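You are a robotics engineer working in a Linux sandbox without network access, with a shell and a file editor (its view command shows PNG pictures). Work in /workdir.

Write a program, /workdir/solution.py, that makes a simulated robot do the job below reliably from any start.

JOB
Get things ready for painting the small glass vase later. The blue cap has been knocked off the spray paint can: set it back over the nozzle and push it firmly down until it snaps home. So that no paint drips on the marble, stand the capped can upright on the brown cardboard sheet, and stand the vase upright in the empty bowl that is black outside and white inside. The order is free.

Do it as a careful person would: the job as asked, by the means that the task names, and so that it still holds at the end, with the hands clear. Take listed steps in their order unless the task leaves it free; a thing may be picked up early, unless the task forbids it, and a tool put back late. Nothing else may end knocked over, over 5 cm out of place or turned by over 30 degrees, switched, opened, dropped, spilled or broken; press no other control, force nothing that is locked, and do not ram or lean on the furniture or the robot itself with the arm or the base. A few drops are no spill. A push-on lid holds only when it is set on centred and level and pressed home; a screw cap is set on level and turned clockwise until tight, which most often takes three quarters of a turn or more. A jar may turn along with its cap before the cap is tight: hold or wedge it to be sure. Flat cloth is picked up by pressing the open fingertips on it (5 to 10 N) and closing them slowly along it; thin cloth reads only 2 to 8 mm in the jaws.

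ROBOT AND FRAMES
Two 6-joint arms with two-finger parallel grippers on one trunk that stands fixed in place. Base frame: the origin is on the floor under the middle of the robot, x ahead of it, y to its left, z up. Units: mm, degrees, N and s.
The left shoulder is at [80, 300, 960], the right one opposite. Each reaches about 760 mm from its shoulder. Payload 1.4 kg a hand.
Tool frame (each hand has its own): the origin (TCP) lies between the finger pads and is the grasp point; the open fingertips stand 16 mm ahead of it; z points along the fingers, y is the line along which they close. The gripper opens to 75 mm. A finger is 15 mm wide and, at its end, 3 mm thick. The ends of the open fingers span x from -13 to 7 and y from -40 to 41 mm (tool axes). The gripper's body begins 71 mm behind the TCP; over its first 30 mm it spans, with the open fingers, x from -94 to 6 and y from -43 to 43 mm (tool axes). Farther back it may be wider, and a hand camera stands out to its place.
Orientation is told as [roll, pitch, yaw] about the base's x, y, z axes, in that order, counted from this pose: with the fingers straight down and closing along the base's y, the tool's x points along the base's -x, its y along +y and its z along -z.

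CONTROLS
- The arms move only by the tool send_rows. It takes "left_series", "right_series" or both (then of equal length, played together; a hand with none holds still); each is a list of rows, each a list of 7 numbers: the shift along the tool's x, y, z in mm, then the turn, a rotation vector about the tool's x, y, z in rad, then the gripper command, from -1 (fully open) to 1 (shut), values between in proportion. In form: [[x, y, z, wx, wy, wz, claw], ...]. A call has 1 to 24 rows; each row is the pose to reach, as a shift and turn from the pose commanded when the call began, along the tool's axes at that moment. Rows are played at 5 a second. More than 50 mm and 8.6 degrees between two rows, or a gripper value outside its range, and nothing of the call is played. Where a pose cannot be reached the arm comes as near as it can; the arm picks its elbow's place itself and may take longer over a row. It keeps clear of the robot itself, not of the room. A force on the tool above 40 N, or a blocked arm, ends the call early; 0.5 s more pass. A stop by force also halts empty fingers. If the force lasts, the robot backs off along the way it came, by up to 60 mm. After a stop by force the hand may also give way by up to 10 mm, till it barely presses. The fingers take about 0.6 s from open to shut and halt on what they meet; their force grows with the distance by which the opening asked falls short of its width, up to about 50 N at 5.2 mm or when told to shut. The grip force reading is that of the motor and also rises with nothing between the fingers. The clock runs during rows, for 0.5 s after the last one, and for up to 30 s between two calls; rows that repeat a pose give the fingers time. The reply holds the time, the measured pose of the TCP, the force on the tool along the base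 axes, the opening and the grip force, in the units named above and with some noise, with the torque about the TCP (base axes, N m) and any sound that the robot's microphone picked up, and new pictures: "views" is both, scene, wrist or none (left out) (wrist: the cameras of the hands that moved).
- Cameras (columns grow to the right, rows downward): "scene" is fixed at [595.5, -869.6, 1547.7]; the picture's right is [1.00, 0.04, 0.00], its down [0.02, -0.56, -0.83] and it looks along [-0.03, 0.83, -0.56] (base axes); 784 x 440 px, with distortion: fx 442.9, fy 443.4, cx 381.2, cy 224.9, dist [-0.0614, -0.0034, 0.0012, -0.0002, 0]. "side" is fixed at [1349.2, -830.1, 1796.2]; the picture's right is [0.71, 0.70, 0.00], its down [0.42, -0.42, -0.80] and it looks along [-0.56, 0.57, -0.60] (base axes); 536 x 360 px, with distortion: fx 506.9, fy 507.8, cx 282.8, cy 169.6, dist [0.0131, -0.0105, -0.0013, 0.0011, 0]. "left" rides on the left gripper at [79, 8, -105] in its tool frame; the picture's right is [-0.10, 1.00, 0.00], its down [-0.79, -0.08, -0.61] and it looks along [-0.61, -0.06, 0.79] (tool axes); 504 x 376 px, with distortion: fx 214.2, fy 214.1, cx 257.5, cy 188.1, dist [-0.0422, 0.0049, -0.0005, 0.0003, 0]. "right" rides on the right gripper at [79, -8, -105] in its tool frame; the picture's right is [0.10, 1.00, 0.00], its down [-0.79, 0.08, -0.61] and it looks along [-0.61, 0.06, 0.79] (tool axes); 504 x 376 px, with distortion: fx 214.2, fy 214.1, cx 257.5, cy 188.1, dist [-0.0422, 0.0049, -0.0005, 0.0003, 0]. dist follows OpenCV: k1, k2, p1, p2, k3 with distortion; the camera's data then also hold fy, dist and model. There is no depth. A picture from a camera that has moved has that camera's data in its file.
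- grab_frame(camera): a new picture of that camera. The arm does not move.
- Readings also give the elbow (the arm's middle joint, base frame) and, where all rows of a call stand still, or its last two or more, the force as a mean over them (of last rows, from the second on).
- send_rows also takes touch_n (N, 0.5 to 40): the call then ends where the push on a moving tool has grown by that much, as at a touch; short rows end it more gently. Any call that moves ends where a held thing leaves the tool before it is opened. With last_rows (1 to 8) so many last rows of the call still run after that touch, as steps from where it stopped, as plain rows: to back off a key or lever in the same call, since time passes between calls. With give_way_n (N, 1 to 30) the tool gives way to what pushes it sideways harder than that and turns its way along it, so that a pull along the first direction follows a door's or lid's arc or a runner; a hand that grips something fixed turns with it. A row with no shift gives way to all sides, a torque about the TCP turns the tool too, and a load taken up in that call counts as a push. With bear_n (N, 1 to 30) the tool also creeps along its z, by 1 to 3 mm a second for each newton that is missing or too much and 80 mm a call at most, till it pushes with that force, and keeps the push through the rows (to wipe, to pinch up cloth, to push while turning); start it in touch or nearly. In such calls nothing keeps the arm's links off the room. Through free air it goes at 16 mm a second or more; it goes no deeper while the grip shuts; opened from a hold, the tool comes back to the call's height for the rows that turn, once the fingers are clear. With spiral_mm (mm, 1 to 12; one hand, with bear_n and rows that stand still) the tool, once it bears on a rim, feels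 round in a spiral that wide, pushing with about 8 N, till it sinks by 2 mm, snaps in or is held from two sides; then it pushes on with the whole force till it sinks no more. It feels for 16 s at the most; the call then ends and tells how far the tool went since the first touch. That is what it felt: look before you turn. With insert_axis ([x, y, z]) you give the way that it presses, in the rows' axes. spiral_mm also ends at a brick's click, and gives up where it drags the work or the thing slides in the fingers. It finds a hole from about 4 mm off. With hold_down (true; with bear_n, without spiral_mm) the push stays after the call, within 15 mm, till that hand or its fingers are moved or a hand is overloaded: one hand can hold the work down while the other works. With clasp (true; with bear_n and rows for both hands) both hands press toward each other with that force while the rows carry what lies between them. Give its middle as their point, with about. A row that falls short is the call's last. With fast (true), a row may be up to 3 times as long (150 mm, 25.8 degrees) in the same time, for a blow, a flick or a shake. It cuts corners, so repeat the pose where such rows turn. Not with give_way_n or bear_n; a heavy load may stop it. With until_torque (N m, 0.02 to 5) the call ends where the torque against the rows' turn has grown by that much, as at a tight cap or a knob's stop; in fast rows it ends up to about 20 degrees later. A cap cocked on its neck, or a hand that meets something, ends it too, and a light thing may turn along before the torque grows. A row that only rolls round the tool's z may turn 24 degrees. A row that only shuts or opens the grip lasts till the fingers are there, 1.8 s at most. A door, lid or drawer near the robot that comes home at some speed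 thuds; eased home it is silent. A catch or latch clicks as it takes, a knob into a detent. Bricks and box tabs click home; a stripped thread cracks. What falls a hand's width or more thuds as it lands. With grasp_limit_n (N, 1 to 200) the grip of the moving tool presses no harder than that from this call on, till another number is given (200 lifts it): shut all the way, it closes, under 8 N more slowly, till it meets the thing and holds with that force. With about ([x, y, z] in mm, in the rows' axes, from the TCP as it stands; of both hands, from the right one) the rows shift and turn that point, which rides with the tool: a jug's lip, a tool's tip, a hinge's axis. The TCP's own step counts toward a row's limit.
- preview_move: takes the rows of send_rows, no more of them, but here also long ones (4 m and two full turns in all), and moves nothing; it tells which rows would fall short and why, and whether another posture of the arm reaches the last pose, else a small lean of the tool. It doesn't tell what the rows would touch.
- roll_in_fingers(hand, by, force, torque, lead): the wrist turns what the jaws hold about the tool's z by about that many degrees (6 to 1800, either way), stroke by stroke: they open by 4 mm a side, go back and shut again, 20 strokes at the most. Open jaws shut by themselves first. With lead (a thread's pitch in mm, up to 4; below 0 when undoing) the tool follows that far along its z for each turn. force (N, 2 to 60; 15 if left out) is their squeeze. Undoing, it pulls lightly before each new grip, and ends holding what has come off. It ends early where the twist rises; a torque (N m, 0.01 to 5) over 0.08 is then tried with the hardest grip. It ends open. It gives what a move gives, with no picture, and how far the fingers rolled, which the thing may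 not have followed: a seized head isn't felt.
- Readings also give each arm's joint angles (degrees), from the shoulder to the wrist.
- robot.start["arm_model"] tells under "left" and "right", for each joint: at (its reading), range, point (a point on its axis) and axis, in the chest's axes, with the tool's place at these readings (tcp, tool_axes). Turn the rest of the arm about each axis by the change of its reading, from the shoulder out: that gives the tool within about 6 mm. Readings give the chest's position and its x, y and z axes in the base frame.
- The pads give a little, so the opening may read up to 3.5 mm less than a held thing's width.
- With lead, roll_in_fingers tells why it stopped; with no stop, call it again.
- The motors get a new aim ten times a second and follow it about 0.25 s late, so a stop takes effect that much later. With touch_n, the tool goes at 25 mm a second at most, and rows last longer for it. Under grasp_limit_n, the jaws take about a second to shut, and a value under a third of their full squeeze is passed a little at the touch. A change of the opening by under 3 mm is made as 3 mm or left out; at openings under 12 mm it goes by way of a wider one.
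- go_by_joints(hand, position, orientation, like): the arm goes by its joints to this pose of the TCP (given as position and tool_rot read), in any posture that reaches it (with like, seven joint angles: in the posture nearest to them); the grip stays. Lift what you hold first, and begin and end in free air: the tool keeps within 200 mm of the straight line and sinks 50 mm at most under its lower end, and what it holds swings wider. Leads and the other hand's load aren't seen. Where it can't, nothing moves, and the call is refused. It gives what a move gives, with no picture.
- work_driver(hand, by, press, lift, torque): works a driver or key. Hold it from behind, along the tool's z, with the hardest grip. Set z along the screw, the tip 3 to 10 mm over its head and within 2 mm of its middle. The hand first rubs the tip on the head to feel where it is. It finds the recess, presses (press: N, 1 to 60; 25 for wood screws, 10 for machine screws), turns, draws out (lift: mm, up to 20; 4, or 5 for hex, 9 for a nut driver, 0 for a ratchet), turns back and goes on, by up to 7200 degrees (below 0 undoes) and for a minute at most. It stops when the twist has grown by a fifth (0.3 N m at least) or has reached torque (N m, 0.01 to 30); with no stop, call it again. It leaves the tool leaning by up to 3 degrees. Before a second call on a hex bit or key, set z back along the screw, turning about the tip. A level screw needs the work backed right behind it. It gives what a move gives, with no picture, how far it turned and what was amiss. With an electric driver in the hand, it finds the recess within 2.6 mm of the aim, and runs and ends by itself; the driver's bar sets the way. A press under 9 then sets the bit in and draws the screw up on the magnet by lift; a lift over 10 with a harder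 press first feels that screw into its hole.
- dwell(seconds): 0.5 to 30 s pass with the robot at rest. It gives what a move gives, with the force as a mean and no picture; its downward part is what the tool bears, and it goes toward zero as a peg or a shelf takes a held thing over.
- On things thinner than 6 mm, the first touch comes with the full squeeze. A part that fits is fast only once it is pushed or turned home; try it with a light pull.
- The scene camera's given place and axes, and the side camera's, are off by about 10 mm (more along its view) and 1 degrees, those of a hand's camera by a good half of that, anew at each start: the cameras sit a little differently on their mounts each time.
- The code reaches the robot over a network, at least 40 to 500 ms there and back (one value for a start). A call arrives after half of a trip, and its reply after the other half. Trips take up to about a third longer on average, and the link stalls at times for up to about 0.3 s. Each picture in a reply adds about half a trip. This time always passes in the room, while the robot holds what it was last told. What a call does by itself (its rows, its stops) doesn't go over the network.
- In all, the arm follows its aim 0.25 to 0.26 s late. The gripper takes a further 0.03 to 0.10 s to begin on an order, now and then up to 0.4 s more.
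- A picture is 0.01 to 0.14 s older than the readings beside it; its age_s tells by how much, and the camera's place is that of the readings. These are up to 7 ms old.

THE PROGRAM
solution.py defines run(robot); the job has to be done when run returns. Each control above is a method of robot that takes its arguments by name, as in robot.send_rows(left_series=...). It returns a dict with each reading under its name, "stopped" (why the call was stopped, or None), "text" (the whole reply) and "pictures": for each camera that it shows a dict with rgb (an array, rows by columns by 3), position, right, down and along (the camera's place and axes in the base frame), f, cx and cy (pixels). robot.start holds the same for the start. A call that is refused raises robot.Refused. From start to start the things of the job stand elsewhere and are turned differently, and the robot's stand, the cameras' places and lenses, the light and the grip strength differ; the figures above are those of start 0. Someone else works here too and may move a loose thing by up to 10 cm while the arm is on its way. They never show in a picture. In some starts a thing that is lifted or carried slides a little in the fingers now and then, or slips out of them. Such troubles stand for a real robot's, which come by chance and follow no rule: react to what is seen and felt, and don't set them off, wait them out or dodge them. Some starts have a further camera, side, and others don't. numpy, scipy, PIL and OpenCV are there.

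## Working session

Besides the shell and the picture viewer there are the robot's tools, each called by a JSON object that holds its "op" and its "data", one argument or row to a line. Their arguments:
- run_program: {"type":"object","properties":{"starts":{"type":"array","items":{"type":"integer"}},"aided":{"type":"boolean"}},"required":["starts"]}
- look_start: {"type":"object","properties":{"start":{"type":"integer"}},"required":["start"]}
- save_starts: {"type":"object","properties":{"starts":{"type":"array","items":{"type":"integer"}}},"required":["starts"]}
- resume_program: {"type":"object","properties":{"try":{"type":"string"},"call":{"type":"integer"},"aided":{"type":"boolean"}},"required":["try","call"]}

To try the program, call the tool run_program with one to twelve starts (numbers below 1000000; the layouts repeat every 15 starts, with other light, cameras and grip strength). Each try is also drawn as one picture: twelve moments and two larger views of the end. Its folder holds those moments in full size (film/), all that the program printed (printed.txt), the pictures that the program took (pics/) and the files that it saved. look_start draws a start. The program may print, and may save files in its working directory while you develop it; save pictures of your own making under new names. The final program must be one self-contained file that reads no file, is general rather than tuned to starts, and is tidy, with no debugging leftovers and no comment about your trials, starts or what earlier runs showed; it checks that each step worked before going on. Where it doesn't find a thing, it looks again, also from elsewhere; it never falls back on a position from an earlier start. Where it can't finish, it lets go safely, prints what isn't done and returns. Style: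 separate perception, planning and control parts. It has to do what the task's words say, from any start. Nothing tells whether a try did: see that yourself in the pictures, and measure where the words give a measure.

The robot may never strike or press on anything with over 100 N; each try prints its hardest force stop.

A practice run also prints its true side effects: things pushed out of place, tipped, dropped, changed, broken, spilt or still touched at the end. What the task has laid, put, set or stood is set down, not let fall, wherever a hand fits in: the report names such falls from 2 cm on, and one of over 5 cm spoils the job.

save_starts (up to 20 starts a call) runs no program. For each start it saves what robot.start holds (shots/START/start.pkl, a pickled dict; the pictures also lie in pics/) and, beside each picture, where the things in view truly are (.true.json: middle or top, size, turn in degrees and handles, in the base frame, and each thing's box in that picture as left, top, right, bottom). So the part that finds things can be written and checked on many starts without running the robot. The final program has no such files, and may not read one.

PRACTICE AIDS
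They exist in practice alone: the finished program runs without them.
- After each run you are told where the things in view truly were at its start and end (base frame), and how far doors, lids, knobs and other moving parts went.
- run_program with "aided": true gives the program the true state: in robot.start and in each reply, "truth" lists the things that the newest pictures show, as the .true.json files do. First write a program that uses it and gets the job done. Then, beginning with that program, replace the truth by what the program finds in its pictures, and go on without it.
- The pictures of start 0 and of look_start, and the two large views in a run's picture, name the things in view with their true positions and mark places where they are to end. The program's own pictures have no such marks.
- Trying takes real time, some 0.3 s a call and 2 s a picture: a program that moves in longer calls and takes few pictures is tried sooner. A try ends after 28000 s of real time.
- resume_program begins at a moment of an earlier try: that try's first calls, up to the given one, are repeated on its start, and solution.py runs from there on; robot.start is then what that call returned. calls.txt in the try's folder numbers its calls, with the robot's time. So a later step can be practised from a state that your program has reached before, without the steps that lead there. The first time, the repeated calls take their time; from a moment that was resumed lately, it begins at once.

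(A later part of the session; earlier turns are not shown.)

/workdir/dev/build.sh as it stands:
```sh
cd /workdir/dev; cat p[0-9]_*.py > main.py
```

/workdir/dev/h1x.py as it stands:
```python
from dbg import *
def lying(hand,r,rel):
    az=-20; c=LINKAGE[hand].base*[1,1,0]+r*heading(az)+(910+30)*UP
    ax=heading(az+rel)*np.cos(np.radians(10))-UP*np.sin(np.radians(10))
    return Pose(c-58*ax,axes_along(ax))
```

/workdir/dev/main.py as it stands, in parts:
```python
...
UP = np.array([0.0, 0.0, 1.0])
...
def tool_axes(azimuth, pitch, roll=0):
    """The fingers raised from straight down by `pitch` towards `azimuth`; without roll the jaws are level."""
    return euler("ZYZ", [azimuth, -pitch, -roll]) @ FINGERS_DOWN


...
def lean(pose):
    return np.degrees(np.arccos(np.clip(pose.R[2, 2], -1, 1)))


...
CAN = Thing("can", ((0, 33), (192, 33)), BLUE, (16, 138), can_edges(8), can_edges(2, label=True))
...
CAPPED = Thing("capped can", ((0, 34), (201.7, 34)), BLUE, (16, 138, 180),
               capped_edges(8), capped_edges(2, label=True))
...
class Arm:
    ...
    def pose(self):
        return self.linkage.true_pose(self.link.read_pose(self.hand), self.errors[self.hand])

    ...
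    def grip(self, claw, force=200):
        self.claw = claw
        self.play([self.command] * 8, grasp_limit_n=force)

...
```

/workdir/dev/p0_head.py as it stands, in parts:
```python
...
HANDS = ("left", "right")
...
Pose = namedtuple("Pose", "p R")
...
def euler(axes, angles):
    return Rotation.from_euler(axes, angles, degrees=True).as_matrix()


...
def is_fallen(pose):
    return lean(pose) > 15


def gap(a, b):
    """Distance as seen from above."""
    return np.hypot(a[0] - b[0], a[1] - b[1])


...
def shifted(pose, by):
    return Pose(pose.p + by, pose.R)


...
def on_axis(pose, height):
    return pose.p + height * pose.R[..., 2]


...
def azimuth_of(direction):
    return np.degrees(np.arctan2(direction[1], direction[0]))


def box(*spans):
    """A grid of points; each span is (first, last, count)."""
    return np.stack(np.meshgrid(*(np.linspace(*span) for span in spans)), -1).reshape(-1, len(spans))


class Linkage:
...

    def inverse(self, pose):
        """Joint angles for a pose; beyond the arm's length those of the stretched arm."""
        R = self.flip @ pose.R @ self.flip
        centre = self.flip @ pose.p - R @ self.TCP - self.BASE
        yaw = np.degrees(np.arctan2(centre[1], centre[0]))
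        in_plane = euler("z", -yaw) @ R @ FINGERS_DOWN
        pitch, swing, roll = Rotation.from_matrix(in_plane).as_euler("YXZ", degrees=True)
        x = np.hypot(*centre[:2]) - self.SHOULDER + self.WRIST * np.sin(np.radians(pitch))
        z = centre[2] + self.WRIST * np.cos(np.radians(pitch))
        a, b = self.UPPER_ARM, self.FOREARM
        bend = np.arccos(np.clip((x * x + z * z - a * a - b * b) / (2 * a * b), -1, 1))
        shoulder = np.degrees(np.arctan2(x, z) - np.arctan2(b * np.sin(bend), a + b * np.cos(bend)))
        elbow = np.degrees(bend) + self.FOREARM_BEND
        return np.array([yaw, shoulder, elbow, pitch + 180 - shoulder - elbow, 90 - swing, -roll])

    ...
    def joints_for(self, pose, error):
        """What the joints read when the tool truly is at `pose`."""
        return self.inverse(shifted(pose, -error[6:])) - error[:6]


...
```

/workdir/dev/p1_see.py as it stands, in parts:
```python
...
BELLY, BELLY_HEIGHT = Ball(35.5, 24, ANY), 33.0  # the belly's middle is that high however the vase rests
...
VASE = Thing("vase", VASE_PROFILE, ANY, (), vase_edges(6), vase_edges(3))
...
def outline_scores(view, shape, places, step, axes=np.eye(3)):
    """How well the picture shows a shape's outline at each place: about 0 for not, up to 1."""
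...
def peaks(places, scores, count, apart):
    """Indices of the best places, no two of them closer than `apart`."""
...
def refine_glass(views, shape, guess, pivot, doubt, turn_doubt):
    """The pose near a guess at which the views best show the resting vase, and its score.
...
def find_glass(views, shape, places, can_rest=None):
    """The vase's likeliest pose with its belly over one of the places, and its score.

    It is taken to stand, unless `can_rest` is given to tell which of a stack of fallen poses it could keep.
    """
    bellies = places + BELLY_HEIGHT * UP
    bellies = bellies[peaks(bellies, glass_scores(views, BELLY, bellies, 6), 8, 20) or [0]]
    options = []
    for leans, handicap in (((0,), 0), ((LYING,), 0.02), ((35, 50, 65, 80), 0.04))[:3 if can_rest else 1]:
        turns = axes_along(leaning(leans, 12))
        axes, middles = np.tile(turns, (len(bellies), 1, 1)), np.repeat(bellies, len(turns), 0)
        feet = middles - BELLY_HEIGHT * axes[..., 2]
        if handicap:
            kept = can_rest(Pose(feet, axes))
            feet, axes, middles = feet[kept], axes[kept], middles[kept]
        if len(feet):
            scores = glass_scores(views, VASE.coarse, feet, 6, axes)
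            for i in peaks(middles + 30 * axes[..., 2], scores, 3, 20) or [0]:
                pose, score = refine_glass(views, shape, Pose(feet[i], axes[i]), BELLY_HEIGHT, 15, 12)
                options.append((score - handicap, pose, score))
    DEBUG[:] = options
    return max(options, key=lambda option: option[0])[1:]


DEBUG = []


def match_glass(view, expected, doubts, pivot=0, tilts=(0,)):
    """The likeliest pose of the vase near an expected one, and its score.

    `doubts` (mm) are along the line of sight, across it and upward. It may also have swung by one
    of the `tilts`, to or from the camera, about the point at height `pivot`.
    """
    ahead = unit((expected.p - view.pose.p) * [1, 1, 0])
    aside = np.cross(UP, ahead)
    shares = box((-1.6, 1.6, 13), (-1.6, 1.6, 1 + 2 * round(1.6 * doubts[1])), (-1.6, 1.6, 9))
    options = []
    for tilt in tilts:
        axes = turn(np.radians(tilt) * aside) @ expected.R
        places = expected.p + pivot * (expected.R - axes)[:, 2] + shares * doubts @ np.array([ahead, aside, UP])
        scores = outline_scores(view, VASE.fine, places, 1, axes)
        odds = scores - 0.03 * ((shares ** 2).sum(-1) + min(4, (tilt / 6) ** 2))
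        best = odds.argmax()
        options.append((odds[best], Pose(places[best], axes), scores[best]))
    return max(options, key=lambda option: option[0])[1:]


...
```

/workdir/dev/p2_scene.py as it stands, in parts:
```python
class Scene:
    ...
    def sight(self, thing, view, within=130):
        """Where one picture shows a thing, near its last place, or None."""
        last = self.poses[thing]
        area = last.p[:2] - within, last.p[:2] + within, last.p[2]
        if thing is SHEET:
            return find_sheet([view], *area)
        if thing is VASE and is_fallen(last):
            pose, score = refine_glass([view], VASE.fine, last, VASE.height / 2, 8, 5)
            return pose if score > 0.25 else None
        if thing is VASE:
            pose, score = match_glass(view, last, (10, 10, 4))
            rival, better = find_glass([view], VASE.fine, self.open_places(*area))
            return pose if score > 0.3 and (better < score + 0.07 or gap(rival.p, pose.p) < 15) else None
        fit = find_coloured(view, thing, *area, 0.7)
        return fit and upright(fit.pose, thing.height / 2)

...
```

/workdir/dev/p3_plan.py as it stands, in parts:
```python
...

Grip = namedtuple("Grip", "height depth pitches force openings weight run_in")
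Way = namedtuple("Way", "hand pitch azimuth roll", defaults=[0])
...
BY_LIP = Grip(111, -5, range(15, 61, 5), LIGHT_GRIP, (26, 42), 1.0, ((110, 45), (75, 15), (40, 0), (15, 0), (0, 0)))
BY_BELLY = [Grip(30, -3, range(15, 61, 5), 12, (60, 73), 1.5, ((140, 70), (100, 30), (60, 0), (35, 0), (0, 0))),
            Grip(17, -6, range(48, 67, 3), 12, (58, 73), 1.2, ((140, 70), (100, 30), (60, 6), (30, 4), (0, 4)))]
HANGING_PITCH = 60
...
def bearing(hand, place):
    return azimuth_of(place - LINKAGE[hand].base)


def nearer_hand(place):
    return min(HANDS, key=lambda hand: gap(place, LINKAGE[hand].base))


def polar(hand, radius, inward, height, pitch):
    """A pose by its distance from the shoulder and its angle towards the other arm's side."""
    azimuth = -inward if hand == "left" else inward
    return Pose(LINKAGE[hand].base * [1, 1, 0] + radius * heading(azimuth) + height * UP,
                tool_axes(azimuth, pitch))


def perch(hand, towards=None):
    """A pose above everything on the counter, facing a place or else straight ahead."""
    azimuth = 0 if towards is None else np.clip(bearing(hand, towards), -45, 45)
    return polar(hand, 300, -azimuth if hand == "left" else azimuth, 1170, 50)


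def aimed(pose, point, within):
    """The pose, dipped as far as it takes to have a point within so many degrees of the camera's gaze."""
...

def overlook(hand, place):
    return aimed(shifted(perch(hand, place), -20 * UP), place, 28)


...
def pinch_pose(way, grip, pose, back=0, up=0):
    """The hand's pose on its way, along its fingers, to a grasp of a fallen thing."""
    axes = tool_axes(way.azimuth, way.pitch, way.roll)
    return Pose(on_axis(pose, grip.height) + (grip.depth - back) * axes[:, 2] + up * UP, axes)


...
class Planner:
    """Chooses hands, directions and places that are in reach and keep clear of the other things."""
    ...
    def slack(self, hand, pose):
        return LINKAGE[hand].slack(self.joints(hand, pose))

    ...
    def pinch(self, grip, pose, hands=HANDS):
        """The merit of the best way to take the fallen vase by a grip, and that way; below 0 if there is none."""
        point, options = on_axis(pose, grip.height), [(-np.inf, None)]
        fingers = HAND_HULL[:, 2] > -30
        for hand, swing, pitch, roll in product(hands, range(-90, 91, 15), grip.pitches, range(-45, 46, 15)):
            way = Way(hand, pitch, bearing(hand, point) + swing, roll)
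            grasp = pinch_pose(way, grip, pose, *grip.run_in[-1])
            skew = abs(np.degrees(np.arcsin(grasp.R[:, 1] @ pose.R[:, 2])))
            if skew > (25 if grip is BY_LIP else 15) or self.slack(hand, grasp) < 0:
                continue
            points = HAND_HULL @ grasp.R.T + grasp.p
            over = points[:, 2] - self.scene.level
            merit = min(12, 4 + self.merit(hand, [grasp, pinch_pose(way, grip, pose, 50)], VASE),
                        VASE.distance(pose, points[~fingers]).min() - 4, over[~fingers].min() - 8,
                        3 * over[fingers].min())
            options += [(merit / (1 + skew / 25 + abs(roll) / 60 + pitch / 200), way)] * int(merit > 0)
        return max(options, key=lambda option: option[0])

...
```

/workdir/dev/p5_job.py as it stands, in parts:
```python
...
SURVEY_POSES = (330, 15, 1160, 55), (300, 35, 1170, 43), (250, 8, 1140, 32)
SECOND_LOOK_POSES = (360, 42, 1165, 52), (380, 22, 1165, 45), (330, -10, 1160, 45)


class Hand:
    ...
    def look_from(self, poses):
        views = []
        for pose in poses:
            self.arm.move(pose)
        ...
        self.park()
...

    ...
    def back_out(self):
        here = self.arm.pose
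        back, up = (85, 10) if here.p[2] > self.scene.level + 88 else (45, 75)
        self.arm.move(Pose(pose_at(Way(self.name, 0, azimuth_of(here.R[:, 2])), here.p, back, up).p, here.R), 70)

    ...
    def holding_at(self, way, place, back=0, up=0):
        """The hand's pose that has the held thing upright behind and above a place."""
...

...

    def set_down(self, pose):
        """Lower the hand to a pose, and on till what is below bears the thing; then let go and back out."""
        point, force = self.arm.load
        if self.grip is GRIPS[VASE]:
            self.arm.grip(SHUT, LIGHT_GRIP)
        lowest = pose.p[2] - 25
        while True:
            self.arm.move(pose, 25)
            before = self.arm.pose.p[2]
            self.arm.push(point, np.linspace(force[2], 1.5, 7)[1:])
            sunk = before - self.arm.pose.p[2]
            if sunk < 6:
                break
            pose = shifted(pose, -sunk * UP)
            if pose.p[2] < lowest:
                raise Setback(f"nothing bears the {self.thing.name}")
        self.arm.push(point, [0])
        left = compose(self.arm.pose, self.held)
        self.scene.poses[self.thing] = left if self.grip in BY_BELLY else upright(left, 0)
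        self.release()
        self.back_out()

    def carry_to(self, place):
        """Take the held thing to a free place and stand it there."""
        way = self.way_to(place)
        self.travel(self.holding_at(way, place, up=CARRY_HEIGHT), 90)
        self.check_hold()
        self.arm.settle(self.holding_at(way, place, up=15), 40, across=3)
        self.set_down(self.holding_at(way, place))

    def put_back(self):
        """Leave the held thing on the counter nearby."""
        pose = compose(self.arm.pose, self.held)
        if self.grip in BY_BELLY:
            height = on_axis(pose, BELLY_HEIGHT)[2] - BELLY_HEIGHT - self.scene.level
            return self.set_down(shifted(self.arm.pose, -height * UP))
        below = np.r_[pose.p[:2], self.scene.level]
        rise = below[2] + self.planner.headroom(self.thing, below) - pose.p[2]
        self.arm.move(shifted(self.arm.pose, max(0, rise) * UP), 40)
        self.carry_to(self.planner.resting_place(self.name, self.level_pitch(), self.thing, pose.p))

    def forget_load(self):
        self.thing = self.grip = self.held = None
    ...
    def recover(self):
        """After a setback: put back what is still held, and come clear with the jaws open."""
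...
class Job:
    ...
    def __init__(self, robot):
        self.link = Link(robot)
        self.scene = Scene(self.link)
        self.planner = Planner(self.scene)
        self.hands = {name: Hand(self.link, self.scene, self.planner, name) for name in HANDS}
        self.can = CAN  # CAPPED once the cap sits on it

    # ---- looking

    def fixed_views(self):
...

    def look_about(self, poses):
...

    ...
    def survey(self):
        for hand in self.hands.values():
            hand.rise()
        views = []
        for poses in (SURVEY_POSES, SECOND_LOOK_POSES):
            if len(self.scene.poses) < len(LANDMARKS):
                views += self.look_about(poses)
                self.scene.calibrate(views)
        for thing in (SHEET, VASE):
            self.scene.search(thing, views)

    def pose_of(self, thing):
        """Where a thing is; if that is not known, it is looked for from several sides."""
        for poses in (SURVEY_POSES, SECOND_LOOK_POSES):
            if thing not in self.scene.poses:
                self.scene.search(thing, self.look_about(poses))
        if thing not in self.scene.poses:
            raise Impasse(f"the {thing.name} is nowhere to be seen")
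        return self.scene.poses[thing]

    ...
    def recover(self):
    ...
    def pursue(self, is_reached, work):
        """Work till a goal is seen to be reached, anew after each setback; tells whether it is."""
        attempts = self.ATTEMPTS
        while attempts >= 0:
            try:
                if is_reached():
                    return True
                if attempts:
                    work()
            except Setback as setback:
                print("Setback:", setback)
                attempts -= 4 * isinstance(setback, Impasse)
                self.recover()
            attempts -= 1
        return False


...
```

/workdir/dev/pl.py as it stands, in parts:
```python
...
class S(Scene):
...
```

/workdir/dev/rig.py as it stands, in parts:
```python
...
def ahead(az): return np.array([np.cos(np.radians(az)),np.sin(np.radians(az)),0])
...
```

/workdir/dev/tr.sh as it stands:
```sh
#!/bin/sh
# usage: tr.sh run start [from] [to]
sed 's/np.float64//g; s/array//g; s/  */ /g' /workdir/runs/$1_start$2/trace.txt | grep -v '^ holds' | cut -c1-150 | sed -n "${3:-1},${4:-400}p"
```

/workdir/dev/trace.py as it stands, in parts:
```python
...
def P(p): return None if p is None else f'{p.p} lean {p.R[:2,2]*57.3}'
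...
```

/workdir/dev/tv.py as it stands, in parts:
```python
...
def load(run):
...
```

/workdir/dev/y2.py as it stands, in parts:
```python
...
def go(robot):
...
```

```bash
cd /workdir/dev; cat h2.py h3.py; sh tr.sh 029 10 | sed -n '/TOPPLED/,$p' | cut -c1-140 | grep 'search\|pinch\|PRINT\|in_hand\|relaying\|released'; for s in 3 6; do echo; sh tr.sh 029 $s | sed -n '/TOPPLED/,$p' | cut -c1-140 | grep 'search\|pinch\|PRINT\|in_hand\|relaying\|released'; done
```

```text
from pl import *
import time
rng=np.random.default_rng(1); res=[]
for k in list(LAY)*2:
    s=S(k); P=Planner(s); v,b=s.poses[VASE].p,s.poses[BOWL].p
    while True:
        c=v+rng.uniform(0,.7)*(b-v)+rng.normal(size=3)*[35,35,0]+40*heading(bearing('left',v)); az=rng.uniform(0,360)
        ax=heading(az)*np.cos(np.radians(10))-UP*np.sin(np.radians(10)); pose=Pose(c+30*UP-58*ax,axes_along(ax))
        if clearance(pose,hull_of(VASE,standing(0,0,0)),s.others(VASE))>0 and min(pose.p[0],on_axis(pose,116)[0])>LAY[k][1][0]-115: break
    s.poses[VASE]=pose; t0=time.time()
    m,w=P.pinch(BY_LIP,pose); o=f'{k} r {gap(c,LINKAGE["left"].base):.0f} rel {(az-bearing("left",c)+180)%360-180:.0f} room {clearance(pose,hull_of(VASE,standing(0,0,0)),s.others(VASE)):.0f} lip {m:.0f} {W(w)}'
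    if not w:
        m,w=P.pinch(BY_BELLY,pose); o+=f' belly {m:.0f} {W(w)}'
        if w: th=P.relaying(w,pose); o+=f' relay {th and th.p}'
    print(o,'%.0fs'%(time.time()-t0))
from pl import *
from h1x import lying
s=S(4); s.poses={}; P=Planner(s)
for r in (610,640,670,700,720,740,760):
    o=f'{r} '
    for rel in (0,20,40,60,90,120,150,180):
        pose=lying('left',r,rel)
        o+=' '+''.join(c if P.pinch(g,pose,['left'])[1] else '.' for c,g in zip('LBF',[BY_LIP]+BY_BELLY))
    print(o)
 search vase mid [598.4 86.6 938.8] lean 100 az -108 T 596,84,890 /100 rival 0.49 mid [598.4 86.6 938.8] lean 100 az -108
 pinch 111 7.9 right p50 a78 r0
 pinch 111 7.9 right p50 a78 r0
PRINT Setback: the vase is not where it was
 released can: T 669,-108,910 /0; cap: T 570,-20,910 /0; vase: T 596,84,890 /100;
 search vase mid [572.4 92.6 938.8] lean 100 az -98 T 571,89,882 /100 rival 0.45 mid [572.4 92.6 938.8] lean 100 az -98
 pinch 111 3.3 right p40 a64 r-15
 pinch 111 3.3 right p40 a64 r-15
PRINT Setback: stopped in row 7 (right hand): the held thing left the tool; the commanded pose is now the measured one
 released can: T 669,-108,910 /0; cap: T 568,-25,910 /0; vase: T 504,98,906 /7;
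 search vase [513. 100. 909.1] T 511,96,910 /0 rival 0.44 [513. 100. 909.1]
 v64 in_hand vase sup 0.56 [519.5 100.2 944.7] lean [-0.8 0.3] [0. 0. 0.] o 38.0 T 512,95,941 /1
 v65 in_hand vase sup 0.33 None None o 37.2 T 586,121,993 /5
 v66 in_hand vase sup 0.33 None None o 37.5 T 586,122,993 /5
 v67 in_hand vase sup 0.33 None None o 37.5 T 682,87,991 /5
 v68 in_hand vase sup 0.33 None None o 37.5 T 683,86,991 /5
 released can: T 669,-108,910 /0; cap: T 568,-25,910 /0; vase: T 705,85,918 /0;
PRINT result True

 search vase mid [543.8 112.2 939.2] lean 100 az -122 T 544,109,882 /100 rival 0.45 mid [543.8 112.2 939.2] lean 100 az -122
 pinch 111 9.1 right p35 a54 r0
 pinch 111 9.1 right p35 a54 r0
 v32 in_hand vase sup 0.34 None None o 39.4 T 499,98,889 /46
 v33 in_hand vase sup 0.34 None None o 39.4 T 499,98,889 /46
 v34 in_hand vase sup 0.62 [599. 72.5 974.7] lean [-5.3 -3.7] [0. 0. 0.] o 38.9 T 586,73,959 /4
 released can: T 624,-171,910 /0; cap: T 620,-70,910 /0; vase: T 585,71,910 /0;
 v41 in_hand vase sup 0.60 [594.7 77.6 943.9] lean [-0.9 0.4] [0. 0. 0.] o 38.0 T 588,70,941 /1
 v42 in_hand vase sup 0.62 [607.3 103.9 995.7] lean [-0.7 0.3] [0. 0. 0.] o 38.0 T 601,96,993 /1
 v43 in_hand vase sup 0.60 [706.9 68. 999.8] lean [-1.3 0.4] [0. 0. 0.] o 38.0 T 700,59,996 /1
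 released can: T 624,-171,910 /0; cap: T 620,-70,910 /0; vase: T 718,53,918 /0;
PRINT result True

 search vase mid [634.7 -27. 935.3] lean 100 az -41 T 626,-32,889 /100 rival 0.31 mid [634.7 -27. 935.3] lean 100 az -41
 pinch 111 -inf None
 pinch 30 7.2 left p50 a-44 r-15
 relaying (([562.2, 95.8, 942. ]), (2.871715705104959))
 released can: T 549,-117,910 /0; cap: T 520,-20,910 /0; vase: T 586,89,888 /100;
 pinch 111 1.6 left p40 a-3 r0
 v38 in_hand vase sup 0.28 None None o 39.2 T 587,88,925 /11
 v39 in_hand vase sup 0.27 None None o 39.2 T 587,87,925 /11
 v40 in_hand vase sup 0.23 None None o 39.2 T 583,76,948 /10
 v41 in_hand vase sup 0.22 None None o 39.2 T 583,77,948 /10
 released can: T 549,-117,910 /0; cap: T 520,-20,910 /0; vase: T 576,71,910 /0;
 v48 in_hand vase sup 0.66 [582.9 77.1 945.9] lean [-0.9 0.3] [0. 0. 0.] o 37.5 T 577,71,942 /1
 v49 in_hand vase sup 0.65 [438.6 262.5 989.4] lean [0. 0.1] [0. 0. 0.] o 37.5 T 436,259,989 /1
 v50 in_hand vase sup 0.66 [543.6 252.9 992.8] lean [-0.3 0.1] [0. 0. 0.] o 37.5 T 541,248,991 /1
 released can: T 549,-117,910 /0; cap: T 520,-20,910 /0; vase: T 562,247,918 /0;
PRINT result True
```

```bash
cd /workdir/dev; mkdir -p old3; cp p[0-9]_*.py old3/; python3 - <<'E'
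import re
def sub(f,a,b):
    s=open(f).read(); assert s.count(a)==1,(f,a,s.count(a)); open(f,'w').write(s.replace(a,b))
# reach
sub('p0_head.py','''    def inverse(self, pose):
        """Joint angles for a pose; beyond the arm's length those of the stretched arm."""''','''    def inverse(self, pose, least_elbow=FOREARM_BEND):
        """Joint angles for a pose; beyond the arm's length, those for a nearer one at the same height."""''')
sub('p0_head.py','''        bend = np.arccos(np.clip((x * x + z * z - a * a - b * b) / (2 * a * b), -1, 1))
''','''        longest_squared = a * a + b * b + 2 * a * b * np.cos(np.radians(least_elbow - self.FOREARM_BEND))
        x = min(x, np.sqrt(max(0, longest_squared - z * z)))
        bend = np.arccos(np.clip((x * x + z * z - a * a - b * b) / (2 * a * b), -1, 1))
''')
sub('p0_head.py','''        return self.inverse(shifted(pose, -error[6:])) - error[:6]''','''        return self.inverse(shifted(pose, -error[6:]), self.LOW[2] - 6) - error[:6]''')
# fallen sight
sub('p1_see.py','''def match_glass(view, expected''','''def match_fallen_glass(view, expected):
    """The likeliest pose of the fallen vase within some 3 cm and 25 degrees of an expected one, and its score."""
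    moves = box((-30, 30, 13), (-30, 30, 13), (-8, 8, 3), (-24, 24, 7))
    axes = euler("z", moves[:, 3:]) @ expected.R
    middles = on_axis(expected, VASE.height / 2) + moves[:, :3]
    feet = middles - VASE.height / 2 * axes[..., 2]
    odds = outline_scores(view, VASE.coarse, feet, 5, axes) - 0.04 * ((moves / moves.max(0)) ** 2).sum(-1)
    guesses = [expected] + [Pose(feet[i], axes[i]) for i in peaks(middles, odds, 3, 10)]
    options = [refine_glass([view], VASE.fine, guess, VASE.height / 2, 8, 5) for guess in guesses]
    return max(options, key=lambda option: option[1] - 0.002 * gap(option[0].p, expected.p))


def match_glass(view, expected''')
sub('p2_scene.py','''            pose, score = refine_glass([view], VASE.fine, last, VASE.height / 2, 8, 5)
            return pose if score > 0.25 else None''','''            pose, score = match_fallen_glass(view, last)
            return pose if score > 0.3 else None''')
E
sh build.sh; cat > b3.py <<'E'
from tv import *
import time
for run in ('029_start7','029_start12','029_start10','029_start3','029_start6','028_start14','028_start9'):
    V,d=load(run); n=0
    for i,v in enumerate(V):
        p=v.r['poses'].get('vase'); t=v.r['truth']['vase']
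        if p is None or not is_fallen(p) or v.camera not in HANDS or v.pose.p[2]>1130 or v.r['opening']<70: continue
        t0=time.time(); q,s=match_fallen_glass(v,p); n+=1
        print(run,i,'exp',(on_axis(p,58)-t['centre']).round(),'got',(on_axis(q,58)-t['centre']).round().clip(-99,99),'az %.0f -> %.0f  %.2f  %.1fs'%(azimuth_of(p.R[:,2]),azimuth_of(q.R[:,2]),s,time.time()-t0))
        if n>9: break
E
python3 b3.py
```

```text
029_start7 27 exp [ 5.  0. -4.] got [-22. -14.  -7.] az 60 -> 35  0.29  2.0s
029_start7 39 exp [16. -3. -4.] got [ 30. -10.  -6.] az 60 -> 87  0.23  1.7s
029_start7 51 exp [20. -1. -4.] got [ 36. -26.  -5.] az 62 -> 89  0.23  1.7s
029_start7 63 exp [-7908.  6660. 60893.] got [-99.  99.  99.] az 129 -> 125  0.45  1.7s
029_start7 75 exp [-7643.  6821. 60906.] got [-99.  99.  99.] az 164 -> 169  0.40  2.7s
029_start7 76 exp [-7636.  6824. 60911.] got [-99.  99.  99.] az 168 -> -166  0.32  2.6s
029_start7 88 exp [-7909.  6660. 60894.] got [-99.  99.  99.] az 129 -> 127  0.43  1.7s
029_start7 100 exp [-7643.  6822. 60906.] got [-99.  99.  99.] az 165 -> 175  0.42  2.7s
029_start7 101 exp [-7635.  6823. 60910.] got [-99.  99.  99.] az 168 -> -166  0.31  2.8s
029_start7 113 exp [-7868.  6611. 60898.] got [-99.  99.  99.] az -48 -> -58  0.28  2.9s
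029_start12 27 exp [-8. 10. -1.] got [-29.  -4. -13.] az 58 -> 36  0.33  1.5s
029_start12 39 exp [-8. 11. -1.] got [-11.   2. -11.] az 59 -> 35  0.45  1.5s
029_start12 51 exp [-9. 10. -1.] got [-26.  -3. -11.] az 59 -> 34  0.34  2.0s
029_start12 63 exp [-8. 10. -1.] got [10. 12.  3.] az 59 -> 78  0.23  2.2s
029_start12 75 exp [-8. 10. -1.] got [-19.  -1. -13.] az 59 -> 36  0.41  2.6s
029_start12 87 exp [-8. 10. -1.] got [-32.  -8.  -3.] az 59 -> 35  0.29  2.4s
029_start12 99 exp [-8. 11. -1.] got [-26.  -3. -10.] az 59 -> 34  0.34  1.5s
029_start12 111 exp [-8. 10. -1.] got [ -7.   5. -10.] az 59 -> 34  0.46  2.3s
029_start12 123 exp [-9. 10. -1.] got [-25.  -2. -10.] az 59 -> 34  0.34  1.6s
029_start12 135 exp [-8. 10. -1.] got [-33.  -8.  -3.] az 59 -> 34  0.30  1.5s
029_start10 27 exp [ 2.  3. -1.] got [ 9. 10.  9.] az -108 -> -115  0.36  2.2s
029_start10 28 exp [5. 7. 4.] got [ 4. 21.  4.] az -115 -> -126  0.42  1.9s
029_start10 29 exp [ 5. 10.  5.] got [-1. 19.  6.] az -115 -> -133  0.45  1.6s
029_start10 30 exp [ 6. 11.  8.] got [-2. 22.  7.] az -116 -> -141  0.35  1.4s
029_start10 31 exp [5. 8. 8.] got [ 6. -4. 11.] az -117 -> -118  0.07  1.4s
029_start10 43 exp [ 1.  4. -1.] got [12.  8.  4.] az -98 -> -97  0.46  1.7s
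029_start10 44 exp [12. 10.  2.] got [9. 5. 4.] az -97 -> -97  0.41  1.5s
029_start10 45 exp [9. 6. 4.] got [ 1. 18.  4.] az -97 -> -120  0.56  1.5s
029_start10 46 exp [10.  7.  4.] got [ 2. 36.  5.] az -96 -> -123  0.50  1.4s
029_start10 47 exp [7. 2. 6.] got [21.  8.  6.] az -97 -> -72  0.42  1.4s
029_start3 27 exp [-0.  3. -1.] got [12. 10. -1.] az -122 -> -121  0.54  1.3s
029_start3 28 exp [10.  7.  1.] got [8. 5. 4.] az -122 -> -122  0.51  1.5s
029_start3 29 exp [8. 5. 4.] got [31. 19.  4.] az -122 -> -96  0.51  1.4s
029_start3 30 exp [10.  5.  4.] got [25. 12.  5.] az -122 -> -99  0.56  1.4s
029_start3 31 exp [5. 1. 3.] got [ 3. -2.  7.] az -123 -> -122  0.57  1.4s
029_start6 27 exp [ 9.  5. -5.] got [ 25.   6. -16.] az -41 -> -29  0.64  1.5s
029_start6 28 exp [11.  6. -3.] got [18.  5. -5.] az -43 -> -35  0.78  1.4s
029_start6 29 exp [11.  3. -2.] got [11.  8.  2.] az -44 -> -39  0.87  1.4s
029_start6 30 exp [11.  8.  2.] got [11.  8.  2.] az -39 -> -39  0.83  1.4s
029_start6 31 exp [8. 8. 2.] got [10.  8.  3.] az -39 -> -36  0.79  1.4s
029_start6 32 exp [ 4. 15.  2.] got [10. 22. -7.] az 11 -> 20  0.80  2.2s
029_start6 33 exp [ 2. 15.  1.] got [6. 8. 1.] az 11 -> -5  0.55  2.0s
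029_start6 34 exp [ 4. 14. -0.] got [6. 5. 1.] az 7 -> -8  0.70  1.5s
029_start6 35 exp [ 6. 11.  1.] got [5. 9. 3.] az 2 -> -3  0.74  1.6s
029_start6 36 exp [5. 9. 3.] got [5. 9. 4.] az -3 -> -3  0.75  1.5s
028_start14 27 exp [-0.  2. -2.] got [ 2.  8. -0.] az 36 -> 37  0.49  1.7s
028_start14 28 exp [ 2.  8. -0.] got [2. 8. 1.] az 37 -> 37  0.48  1.5s
028_start14 29 exp [2. 8. 1.] got [2. 9. 1.] az 37 -> 37  0.59  1.5s
028_start14 30 exp [2. 9. 1.] got [2. 9. 2.] az 37 -> 37  0.68  2.2s
028_start14 31 exp [2. 9. 2.] got [ 2. 10.  2.] az 37 -> 38  0.66  1.5s
028_start9 38 exp [ 2.  2. -4.] got [ 6.  4. -3.] az -3 -> -8  0.64  1.7s
028_start9 39 exp [ 6.  4. -3.] got [ 6.  4. -2.] az -8 -> -9  0.66  1.7s
028_start9 40 exp [ 6.  4. -2.] got [ 8.  4. -2.] az -9 -> -9  0.88  1.8s
028_start9 41 exp [ 8.  4. -2.] got [7. 3. 0.] az -9 -> -14  0.83  1.5s
028_start9 42 exp [7. 3. 0.] got [6. 4. 1.] az -14 -> -13  0.81  1.5s
028_start9 43 exp [5. 8. 6.] got [ 7.  2. -2.] az -13 -> -10  0.71  1.5s
028_start9 44 exp [3. 1. 1.] got [3. 2. 2.] az -12 -> -10  0.45  1.5s
028_start9 45 exp [3. 2. 2.] got [3. 4. 1.] az -10 -> -9  0.39  1.5s
028_start9 46 exp [3. 4. 1.] got [ 6.  5. -0.] az -9 -> -11  0.55  1.5s
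028_start9 47 exp [ 6.  5. -0.] got [5. 7. 1.] az -11 -> -9  0.73  1.6s
```

```bash
cd /workdir/dev; cp old3/p1_see.py old3/p2_scene.py .; python3 - <<'E'
def sub(f,a,b):
    s=open(f).read(); assert s.count(a)==1,(f,a,s.count(a)); open(f,'w').write(s.replace(a,b))
sub('p1_see.py','''    DEBUG[:] = options
    return max(options, key=lambda option: option[0])[1:]


DEBUG = []
''','''    return max(options, key=lambda option: option[0])[1:]
''')
sub('p3_plan.py','''def perch(hand, towards=None):
    """A pose above everything on the counter, facing a place or else straight ahead."""
    azimuth = 0 if towards is None else np.clip(bearing(hand, towards), -45, 45)
    return polar(hand, 300, -azimuth if hand == "left" else azimuth, 1170, 50)
''','''def perch(hand, towards=None, radius=300, aside=0):
    """A pose above everything on the counter, facing a place or else straight ahead."""
    azimuth = 0 if towards is None else np.clip(bearing(hand, towards) + aside, -45, 45)
    return polar(hand, radius, -azimuth if hand == "left" else azimuth, 1170, 50)
''')
sub('p3_plan.py','''def overlook(hand, place):
    return aimed(shifted(perch(hand, place), -20 * UP), place, 28)
''','''def overlook(hand, place, radius=300, aside=0):
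    return aimed(shifted(perch(hand, place, radius, aside), -20 * UP), place, 28)
''')
sub('p5_job.py','''    def pose_of(self, thing):
        """Where a thing is; if that is not known, it is looked for from several sides."""
        for poses in (SURVEY_POSES, SECOND_LOOK_POSES):
            if thing not in self.scene.poses:
                self.scene.search(thing, self.look_about(poses))
''','''    def look_closely(self, place):
        return [view for name, hand in self.hands.items()
                for view in hand.look_from([overlook(name, place, *where) for where in
                                            CLOSE_LOOKS[:3 if name == nearer_hand(place) else 1]])]

    def search(self, thing, views):
        """Look for a thing in the views; a vase that seems to have fallen is then looked at more closely."""
        if self.scene.search(thing, views) and is_fallen(self.scene.poses[thing]):
            belly = on_axis(self.scene.poses[thing], BELLY_HEIGHT)
            self.scene.search(thing, self.look_closely(belly) + self.fixed_views(), (belly[:2] - 40, belly[:2] + 40))

    def pose_of(self, thing):
        """Where a thing is; if that is not known, it is looked for from several sides."""
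        for poses in (SURVEY_POSES, SECOND_LOOK_POSES):
            if thing not in self.scene.poses:
                self.search(thing, self.look_about(poses))
''')
sub('p5_job.py','''            self.scene.search(thing, views)

    def look_closely''','''            self.search(thing, views)

    def look_closely''')
sub('p5_job.py','''SECOND_LOOK_POSES = (360, 42, 1165, 52), (380, 22, 1165, 45), (330, -10, 1160, 45)
''','''SECOND_LOOK_POSES = (360, 42, 1165, 52), (380, 22, 1165, 45), (330, -15, 1160, 40)
CLOSE_LOOKS = (410, 0), (320, -20), (320, 20)
''')
sub('p5_job.py','''        back, up = (85, 10) if here.p[2] > self.scene.level + 88 else (45, 75)''','''        level = here.p[2] > self.scene.level + 88 and lean(here) < 138
        back, up = (85, 10) if level else (45, 75)''')
E
sh build.sh; cat pl.py h1x.py | head -60
```

```text
import sys,pickle; sys.path.insert(0,'/workdir/dev')
from main import *
np.set_printoptions(precision=0,suppress=True,linewidth=200)
LAY={0:((724,-92),(620,-20),(530,47),(770,229),(655,-349,-175)),1:((493,-118),(570,-20),(488,81),(696,52),(645,-345,0)),2:((604,-118),(570,-20),(523,183),(685,194),(602,-376,0)),3:((624,-171),(620,-70),(564,101),(723,60),(702,-400,0)),4:((531,-155),(470,-20),(561,76),(548,254),(545,-345,0)),5:((505,-114),(570,-20),(520,191),(671,164),(645,-345,0)),6:((549,-117),(520,-20),(633,61),(561,250),(595,-345,0)),7:((558,-64),(620,30),(534,220),(711,260),(713,-317,2)),8:((550,-112),(620,-20),(596,207),(751,143),(648,-348,0)),9:((617,-141),(570,-20),(496,183),(710,104),(575,-385,87)),10:((669,-108),(570,-20),(558,185),(709,83),(645,-345,0)),11:((563,25),(420,130),(389,234),(546,240),(483,-223,0)),12:((596,-76),(470,-20),(437,223),(617,157),(545,-345,0)),13:((706,-121),(620,-20),(545,136),(722,181),(720,-361,0)),14:((605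,-62),(520,30),(431,201),(653,143),(581,-315,0))}
class S(Scene):
    def __init__(s,k):
        s.errors={h:np.zeros(9) for h in HANDS}; s.level=910; s.stands=[np.array([*p[:2],910.]) for p in LAY[k]]
        a=LAY[k]; s.poses={t:standing(*p,910) for t,p in zip((CAN,CAP,VASE,BOWL),a)}; s.poses[SHEET]=Pose(np.array([*a[4][:2],910.]),euler('z',a[4][2]))
def W(w): return w and f'{w.hand[0]}{w.pitch:.0f}/{w.azimuth:.0f}'
if __name__=='__main__':
  for k in LAY:
    s=S(k); P=Planner(s); sh=s.poses[SHEET]; spot=P.capping_spot(sh); can=s.poses[CAN].p
    inplace=P.can_be_capped(can,10) and P.grasp(CAP,s.poses[CAP].p,can+CAP_SEAT*UP)
    o=f'{k} spot {(spot-sh.p)[:2]} off {off_middle(sh,spot):.2f} inplace {W(inplace)} can {W(P.grasp(CAN,can,spot))}'
    s.poses[CAN]=standing(*spot); o+=f' cap {W(P.grasp(CAP,s.poses[CAP].p,spot+CAP_SEAT*UP))}'; s.join_cap()
    o+=f' press {W(P.press(spot+CAPPED.height*UP))} mid {W(P.grasp(CAPPED,spot,sh.p))}'
    fl=s.poses[BOWL].p+8*UP; w=P.grasp(VASE,s.poses[VASE].p,fl); o+=f' vase {W(w)}'
    if w: o+=f' set {P.setting(w.hand,w.pitch,VASE,fl)[0]:.0f} look {P.slack("left",overlook("left",fl)):.0f} {P.slack("right",overlook("right",sh.p)):.0f}'
    print(o)
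from dbg import *
def lying(hand,r,rel):
    az=-20; c=LINKAGE[hand].base*[1,1,0]+r*heading(az)+(910+30)*UP
    ax=heading(az+rel)*np.cos(np.radians(10))-UP*np.sin(np.radians(10))
    return Pose(c-58*ax,axes_along(ax))
```

```bash
cd /workdir/dev; python3 - <<'E'
def sub(f,a,b):
    s=open(f).read(); assert s.count(a)==1,(f,a,s.count(a)); open(f,'w').write(s.replace(a,b))
sub('p5_job.py','''    def set_down(self, pose):
        """Lower the hand to a pose, and on till what is below bears the thing; then let go and back out."""''','''    def set_down(self, pose, leeway=25):
        """Lower the hand to a pose, and on by up to `leeway` till something bears the thing; then let go."""''')
sub('p5_job.py','lowest = pose.p[2] - 25','lowest = pose.p[2] - leeway')
sub('p5_job.py','def carry_to(self, place):','def carry_to(self, place, leeway=25):')
sub('p5_job.py','''        self.set_down(self.holding_at(way, place))
''','''        self.set_down(self.holding_at(way, place), leeway)
''')
sub('p5_job.py','''self.thing, pose.p))

    def forget''','''self.thing, pose.p), leeway=80)

    def forget''')
sub('p5_job.py','''        for hand in self.hands.values():
            for _ in range(3):
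                try:
                    hand.recover()
                    break
                except Setback as setback:
                    print("Setback while clearing:", setback)
''','''        """Have both hands empty and clear of everything; tells whether they are."""
        for _ in range(5):
            try:
                for hand in self.hands.values():
                    hand.recover()
                return True
            except Setback as setback:
                print("Setback while clearing:", setback)
        return False
''')
sub('p5_job.py','while attempts >= 0:','while attempts >= 0 and not self.stuck:')
sub('p5_job.py','''                self.recover()
            attempts''','''                self.stuck = not self.recover()
            attempts''')
sub('p5_job.py','''        self.can = CAN  # CAPPED once the cap sits on it
''','''        self.can = CAN  # CAPPED once the cap sits on it
        self.stuck = False
''')
sub('p3_plan.py','''            if skew > (25 if grip is BY_LIP else 15) or self.slack(hand, grasp) < 0:''','''            if skew > (10 if grip is BY_LIP else 16) or self.slack(hand, grasp) < 0:''')
E
sh build.sh; sed -i 's/for r in (610.*/for r in (440,480,520,560,600,640,680,720):/; s/for rel in (0.*/for rel in (0,20,40,60,75,90,105,120,140,160,180):/' h3.py; time python3 h3.py
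```

```text
440  LBF LBF LBF LBF LBF LBF LBF LBF LBF LBF LBF
480  LBF LBF LBF LBF LBF LBF LBF LBF LBF LBF LBF
520  LBF LBF LBF LBF LBF LBF LBF LBF LBF LBF LBF
560  LBF LBF .BF .BF .BF .BF LBF LBF LBF LBF LBF
600  .BF .BF .BF .BF .BF .BF .BF LBF LBF LBF LBF
640  .BF .BF .BF .BF .BF .BF .BF LBF LBF LBF LBF
680  .BF .BF .BF .BF ..F .BF .BF .BF LBF LBF L..
720  .BF .BF .BF ..F ... ... ... ... ... L.. L..
real	0m22.791s
user	0m22.487s
sys	0m0.118s
```

```bash
cd /workdir/dev; python3 - <<'E'
def sub(f,a,b):
    s=open(f).read(); assert s.count(a)==1,(f,a,s.count(a)); open(f,'w').write(s.replace(a,b))
sub('p3_plan.py','''        for hand, swing, pitch, roll in product(hands, range(-90, 91, 15), grip.pitches, range(-45, 46, 15)):
            way = Way(hand, pitch, bearing(hand, point) + swing, roll)
            grasp = pinch_pose(way, grip, pose, *grip.run_in[-1])
            skew = abs(np.degrees(np.arcsin(grasp.R[:, 1] @ pose.R[:, 2])))
            if skew > (10 if grip is BY_LIP else 16) or self.slack(hand, grasp) < 0:
                continue
''','''        for hand, swing, pitch, askew in product(hands, range(-90, 91, 8), grip.pitches, grip.skews):
            azimuth = bearing(hand, point) + swing
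            x, y, _ = pose.R[:, 2] @ tool_axes(azimuth, pitch)
            square = -np.degrees(np.arctan(y / x))  # the roll that sets the jaws square to the vase
            skew = min(askew, abs(square))
            way = Way(hand, pitch, azimuth, square - np.copysign(skew, square))
            grasp = pinch_pose(way, grip, pose, *grip.run_in[-1])
            if abs(way.roll) > 45 or self.slack(hand, grasp) < 0:
                continue
''')
sub('p3_plan.py','''merit / (1 + skew / 25 + abs(roll) / 60 + pitch / 200)''','''merit / (1 + skew / 20 + abs(way.roll) / 60 + pitch / 200)''')
sub('p3_plan.py','''"height depth pitches force openings weight run_in")''','''"height depth pitches force openings weight run_in skews", defaults=[(0,)])''')
sub('p3_plan.py','''((140, 70), (100, 30), (60, 0), (35, 0), (0, 0))),
''','''((140, 70), (100, 30), (60, 0), (35, 0), (0, 0)),
                 (0, 15)),
''')
sub('p3_plan.py','''((140, 70), (100, 30), (60, 6), (30, 4), (0, 4)))]''','''((140, 70), (100, 30), (60, 6), (30, 4), (0, 4)),
                 (0, 15))]''')
E
sh build.sh; python3 - <<'E'
import sys; sys.path.insert(0,'/workdir/dev')
from pl import *
from h1x import lying
s=S(4); s.poses={}; P=Planner(s)
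for rel in (0,40,90,-60,140):
    p=lying('left',500,rel); m,w=P.pinch(BY_LIP,p); print(rel,m,w,pinch_pose(w,BY_LIP,p).R[:,1]@p.R[:,2]*57)
E
time python3 h3.py
```

```text
0 10.05999014173778 Way(hand='left', pitch=30, azimuth=np.float64(-22.000000000000004), roll=np.float64(2.5706466761632436)) 3.9141567547956706
40 10.140952581670303 Way(hand='left', pitch=30, azimuth=np.float64(21.55532264833105), roll=np.float64(-1.9992472799246486)) -3.0453442559408197
440  LBF LBF LBF LBF LBF LBF LBF LBF LBF LBF LBF
480  LBF LBF LBF LBF LBF .BF LBF LBF LBF LBF LBF
520  LBF LBF LBF LBF .BF .BF LBF LBF LBF LBF LBF
560  LBF LBF .BF .BF .BF .BF .BF LBF LBF LBF LBF
600  .BF .BF .BF .BF .BF .BF .BF .BF LBF LBF LBF
640  .BF .BF .BF .BF ... ..F .BF .BF LBF LBF LBF
680  .BF .BF .BF ... ... ... ... ... ... L.. L..
720  .BF .BF ..F ... ... ... ... ... ... ... ...Traceback (most recent call last):
  File "<stdin>", line 6, in <module>
  File "/workdir/dev/main.py", line 1015, in pinch_pose
    axes = tool_axes(way.azimuth, way.pitch, way.roll)
                     ^^^^^^^^^^^
AttributeError: 'NoneType' object has no attribute 'azimuth'

real	0m19.567s
user	0m19.610s
sys	0m0.052s
```

```bash
cd /workdir/dev; sed -i 's/square = -np.degrees(np.arctan(y \/ x))/square = np.degrees(np.arctan(y \/ x))/' p3_plan.py; sh build.sh; python3 - <<'E'
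import sys; sys.path.insert(0,'/workdir/dev')
from pl import *
from h1x import lying
s=S(4); s.poses={}; P=Planner(s)
for rel in (0,40,90,-60,140):
    p=lying('left',500,rel); m,w=P.pinch(BY_LIP,p); print(rel,m,w,w and pinch_pose(w,BY_LIP,p).R[:,1]@p.R[:,2]*57)
E
time python3 h3.py; cp y2.py ../solution.py
```

```text
0 9.945046877388881 Way(hand='left', pitch=30, azimuth=np.float64(-22.000000000000004), roll=np.float64(-2.5706466761632436)) 2.8657196429750063e-15
40 9.318173921420257 Way(hand='left', pitch=30, azimuth=np.float64(13.55532264833105), roll=np.float64(-8.268358164563972)) 2.8301712506659554e-15
90 3.3118263806693995 Way(hand='left', pitch=20, azimuth=np.float64(39.95950002958804), roll=np.float64(-33.61134890409765)) -1.3140994381593498e-14
-60 7.067041224543252 Way(hand='left', pitch=30, azimuth=np.float64(-74.91076507420465), roll=np.float64(6.534321691117644)) -1.6623990397113066e-16
140 10.561637311402462 Way(hand='left', pitch=20, azimuth=np.float64(-57.82865766795819), roll=np.float64(2.171248336910778)) -2.9981426020875498e-15
440  LBF LBF LBF LBF LBF LBF LBF LBF LBF LBF LBF
480  LBF LBF LBF LBF LBF LBF LBF LBF LBF LBF LBF
520  LBF LBF LBF LBF LBF LBF LBF LBF LBF LBF LBF
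560  .BF .BF .BF .BF .BF .BF .BF LBF LBF LBF LBF
600  .BF .BF .BF .BF .BF .BF .BF LBF LBF LBF LBF
640  .BF .BF .BF .BF .BF .BF .BF .BF LBF LBF LBF
680  .BF .BF .BF .BF ... ..F .BF .BF LBF L.. L..
720  .BF .BF .BF ... ... ... ... ... ... ... ...
real	0m20.753s
user	0m20.713s
sys	0m0.064s
```

```bash
cd /workdir/dev; sed -i 's/range(-90, 91, 8)/range(-88, 89, 8)/' p3_plan.py; sh build.sh; cp y2.py ../solution.py
```

```text
(no output)
```

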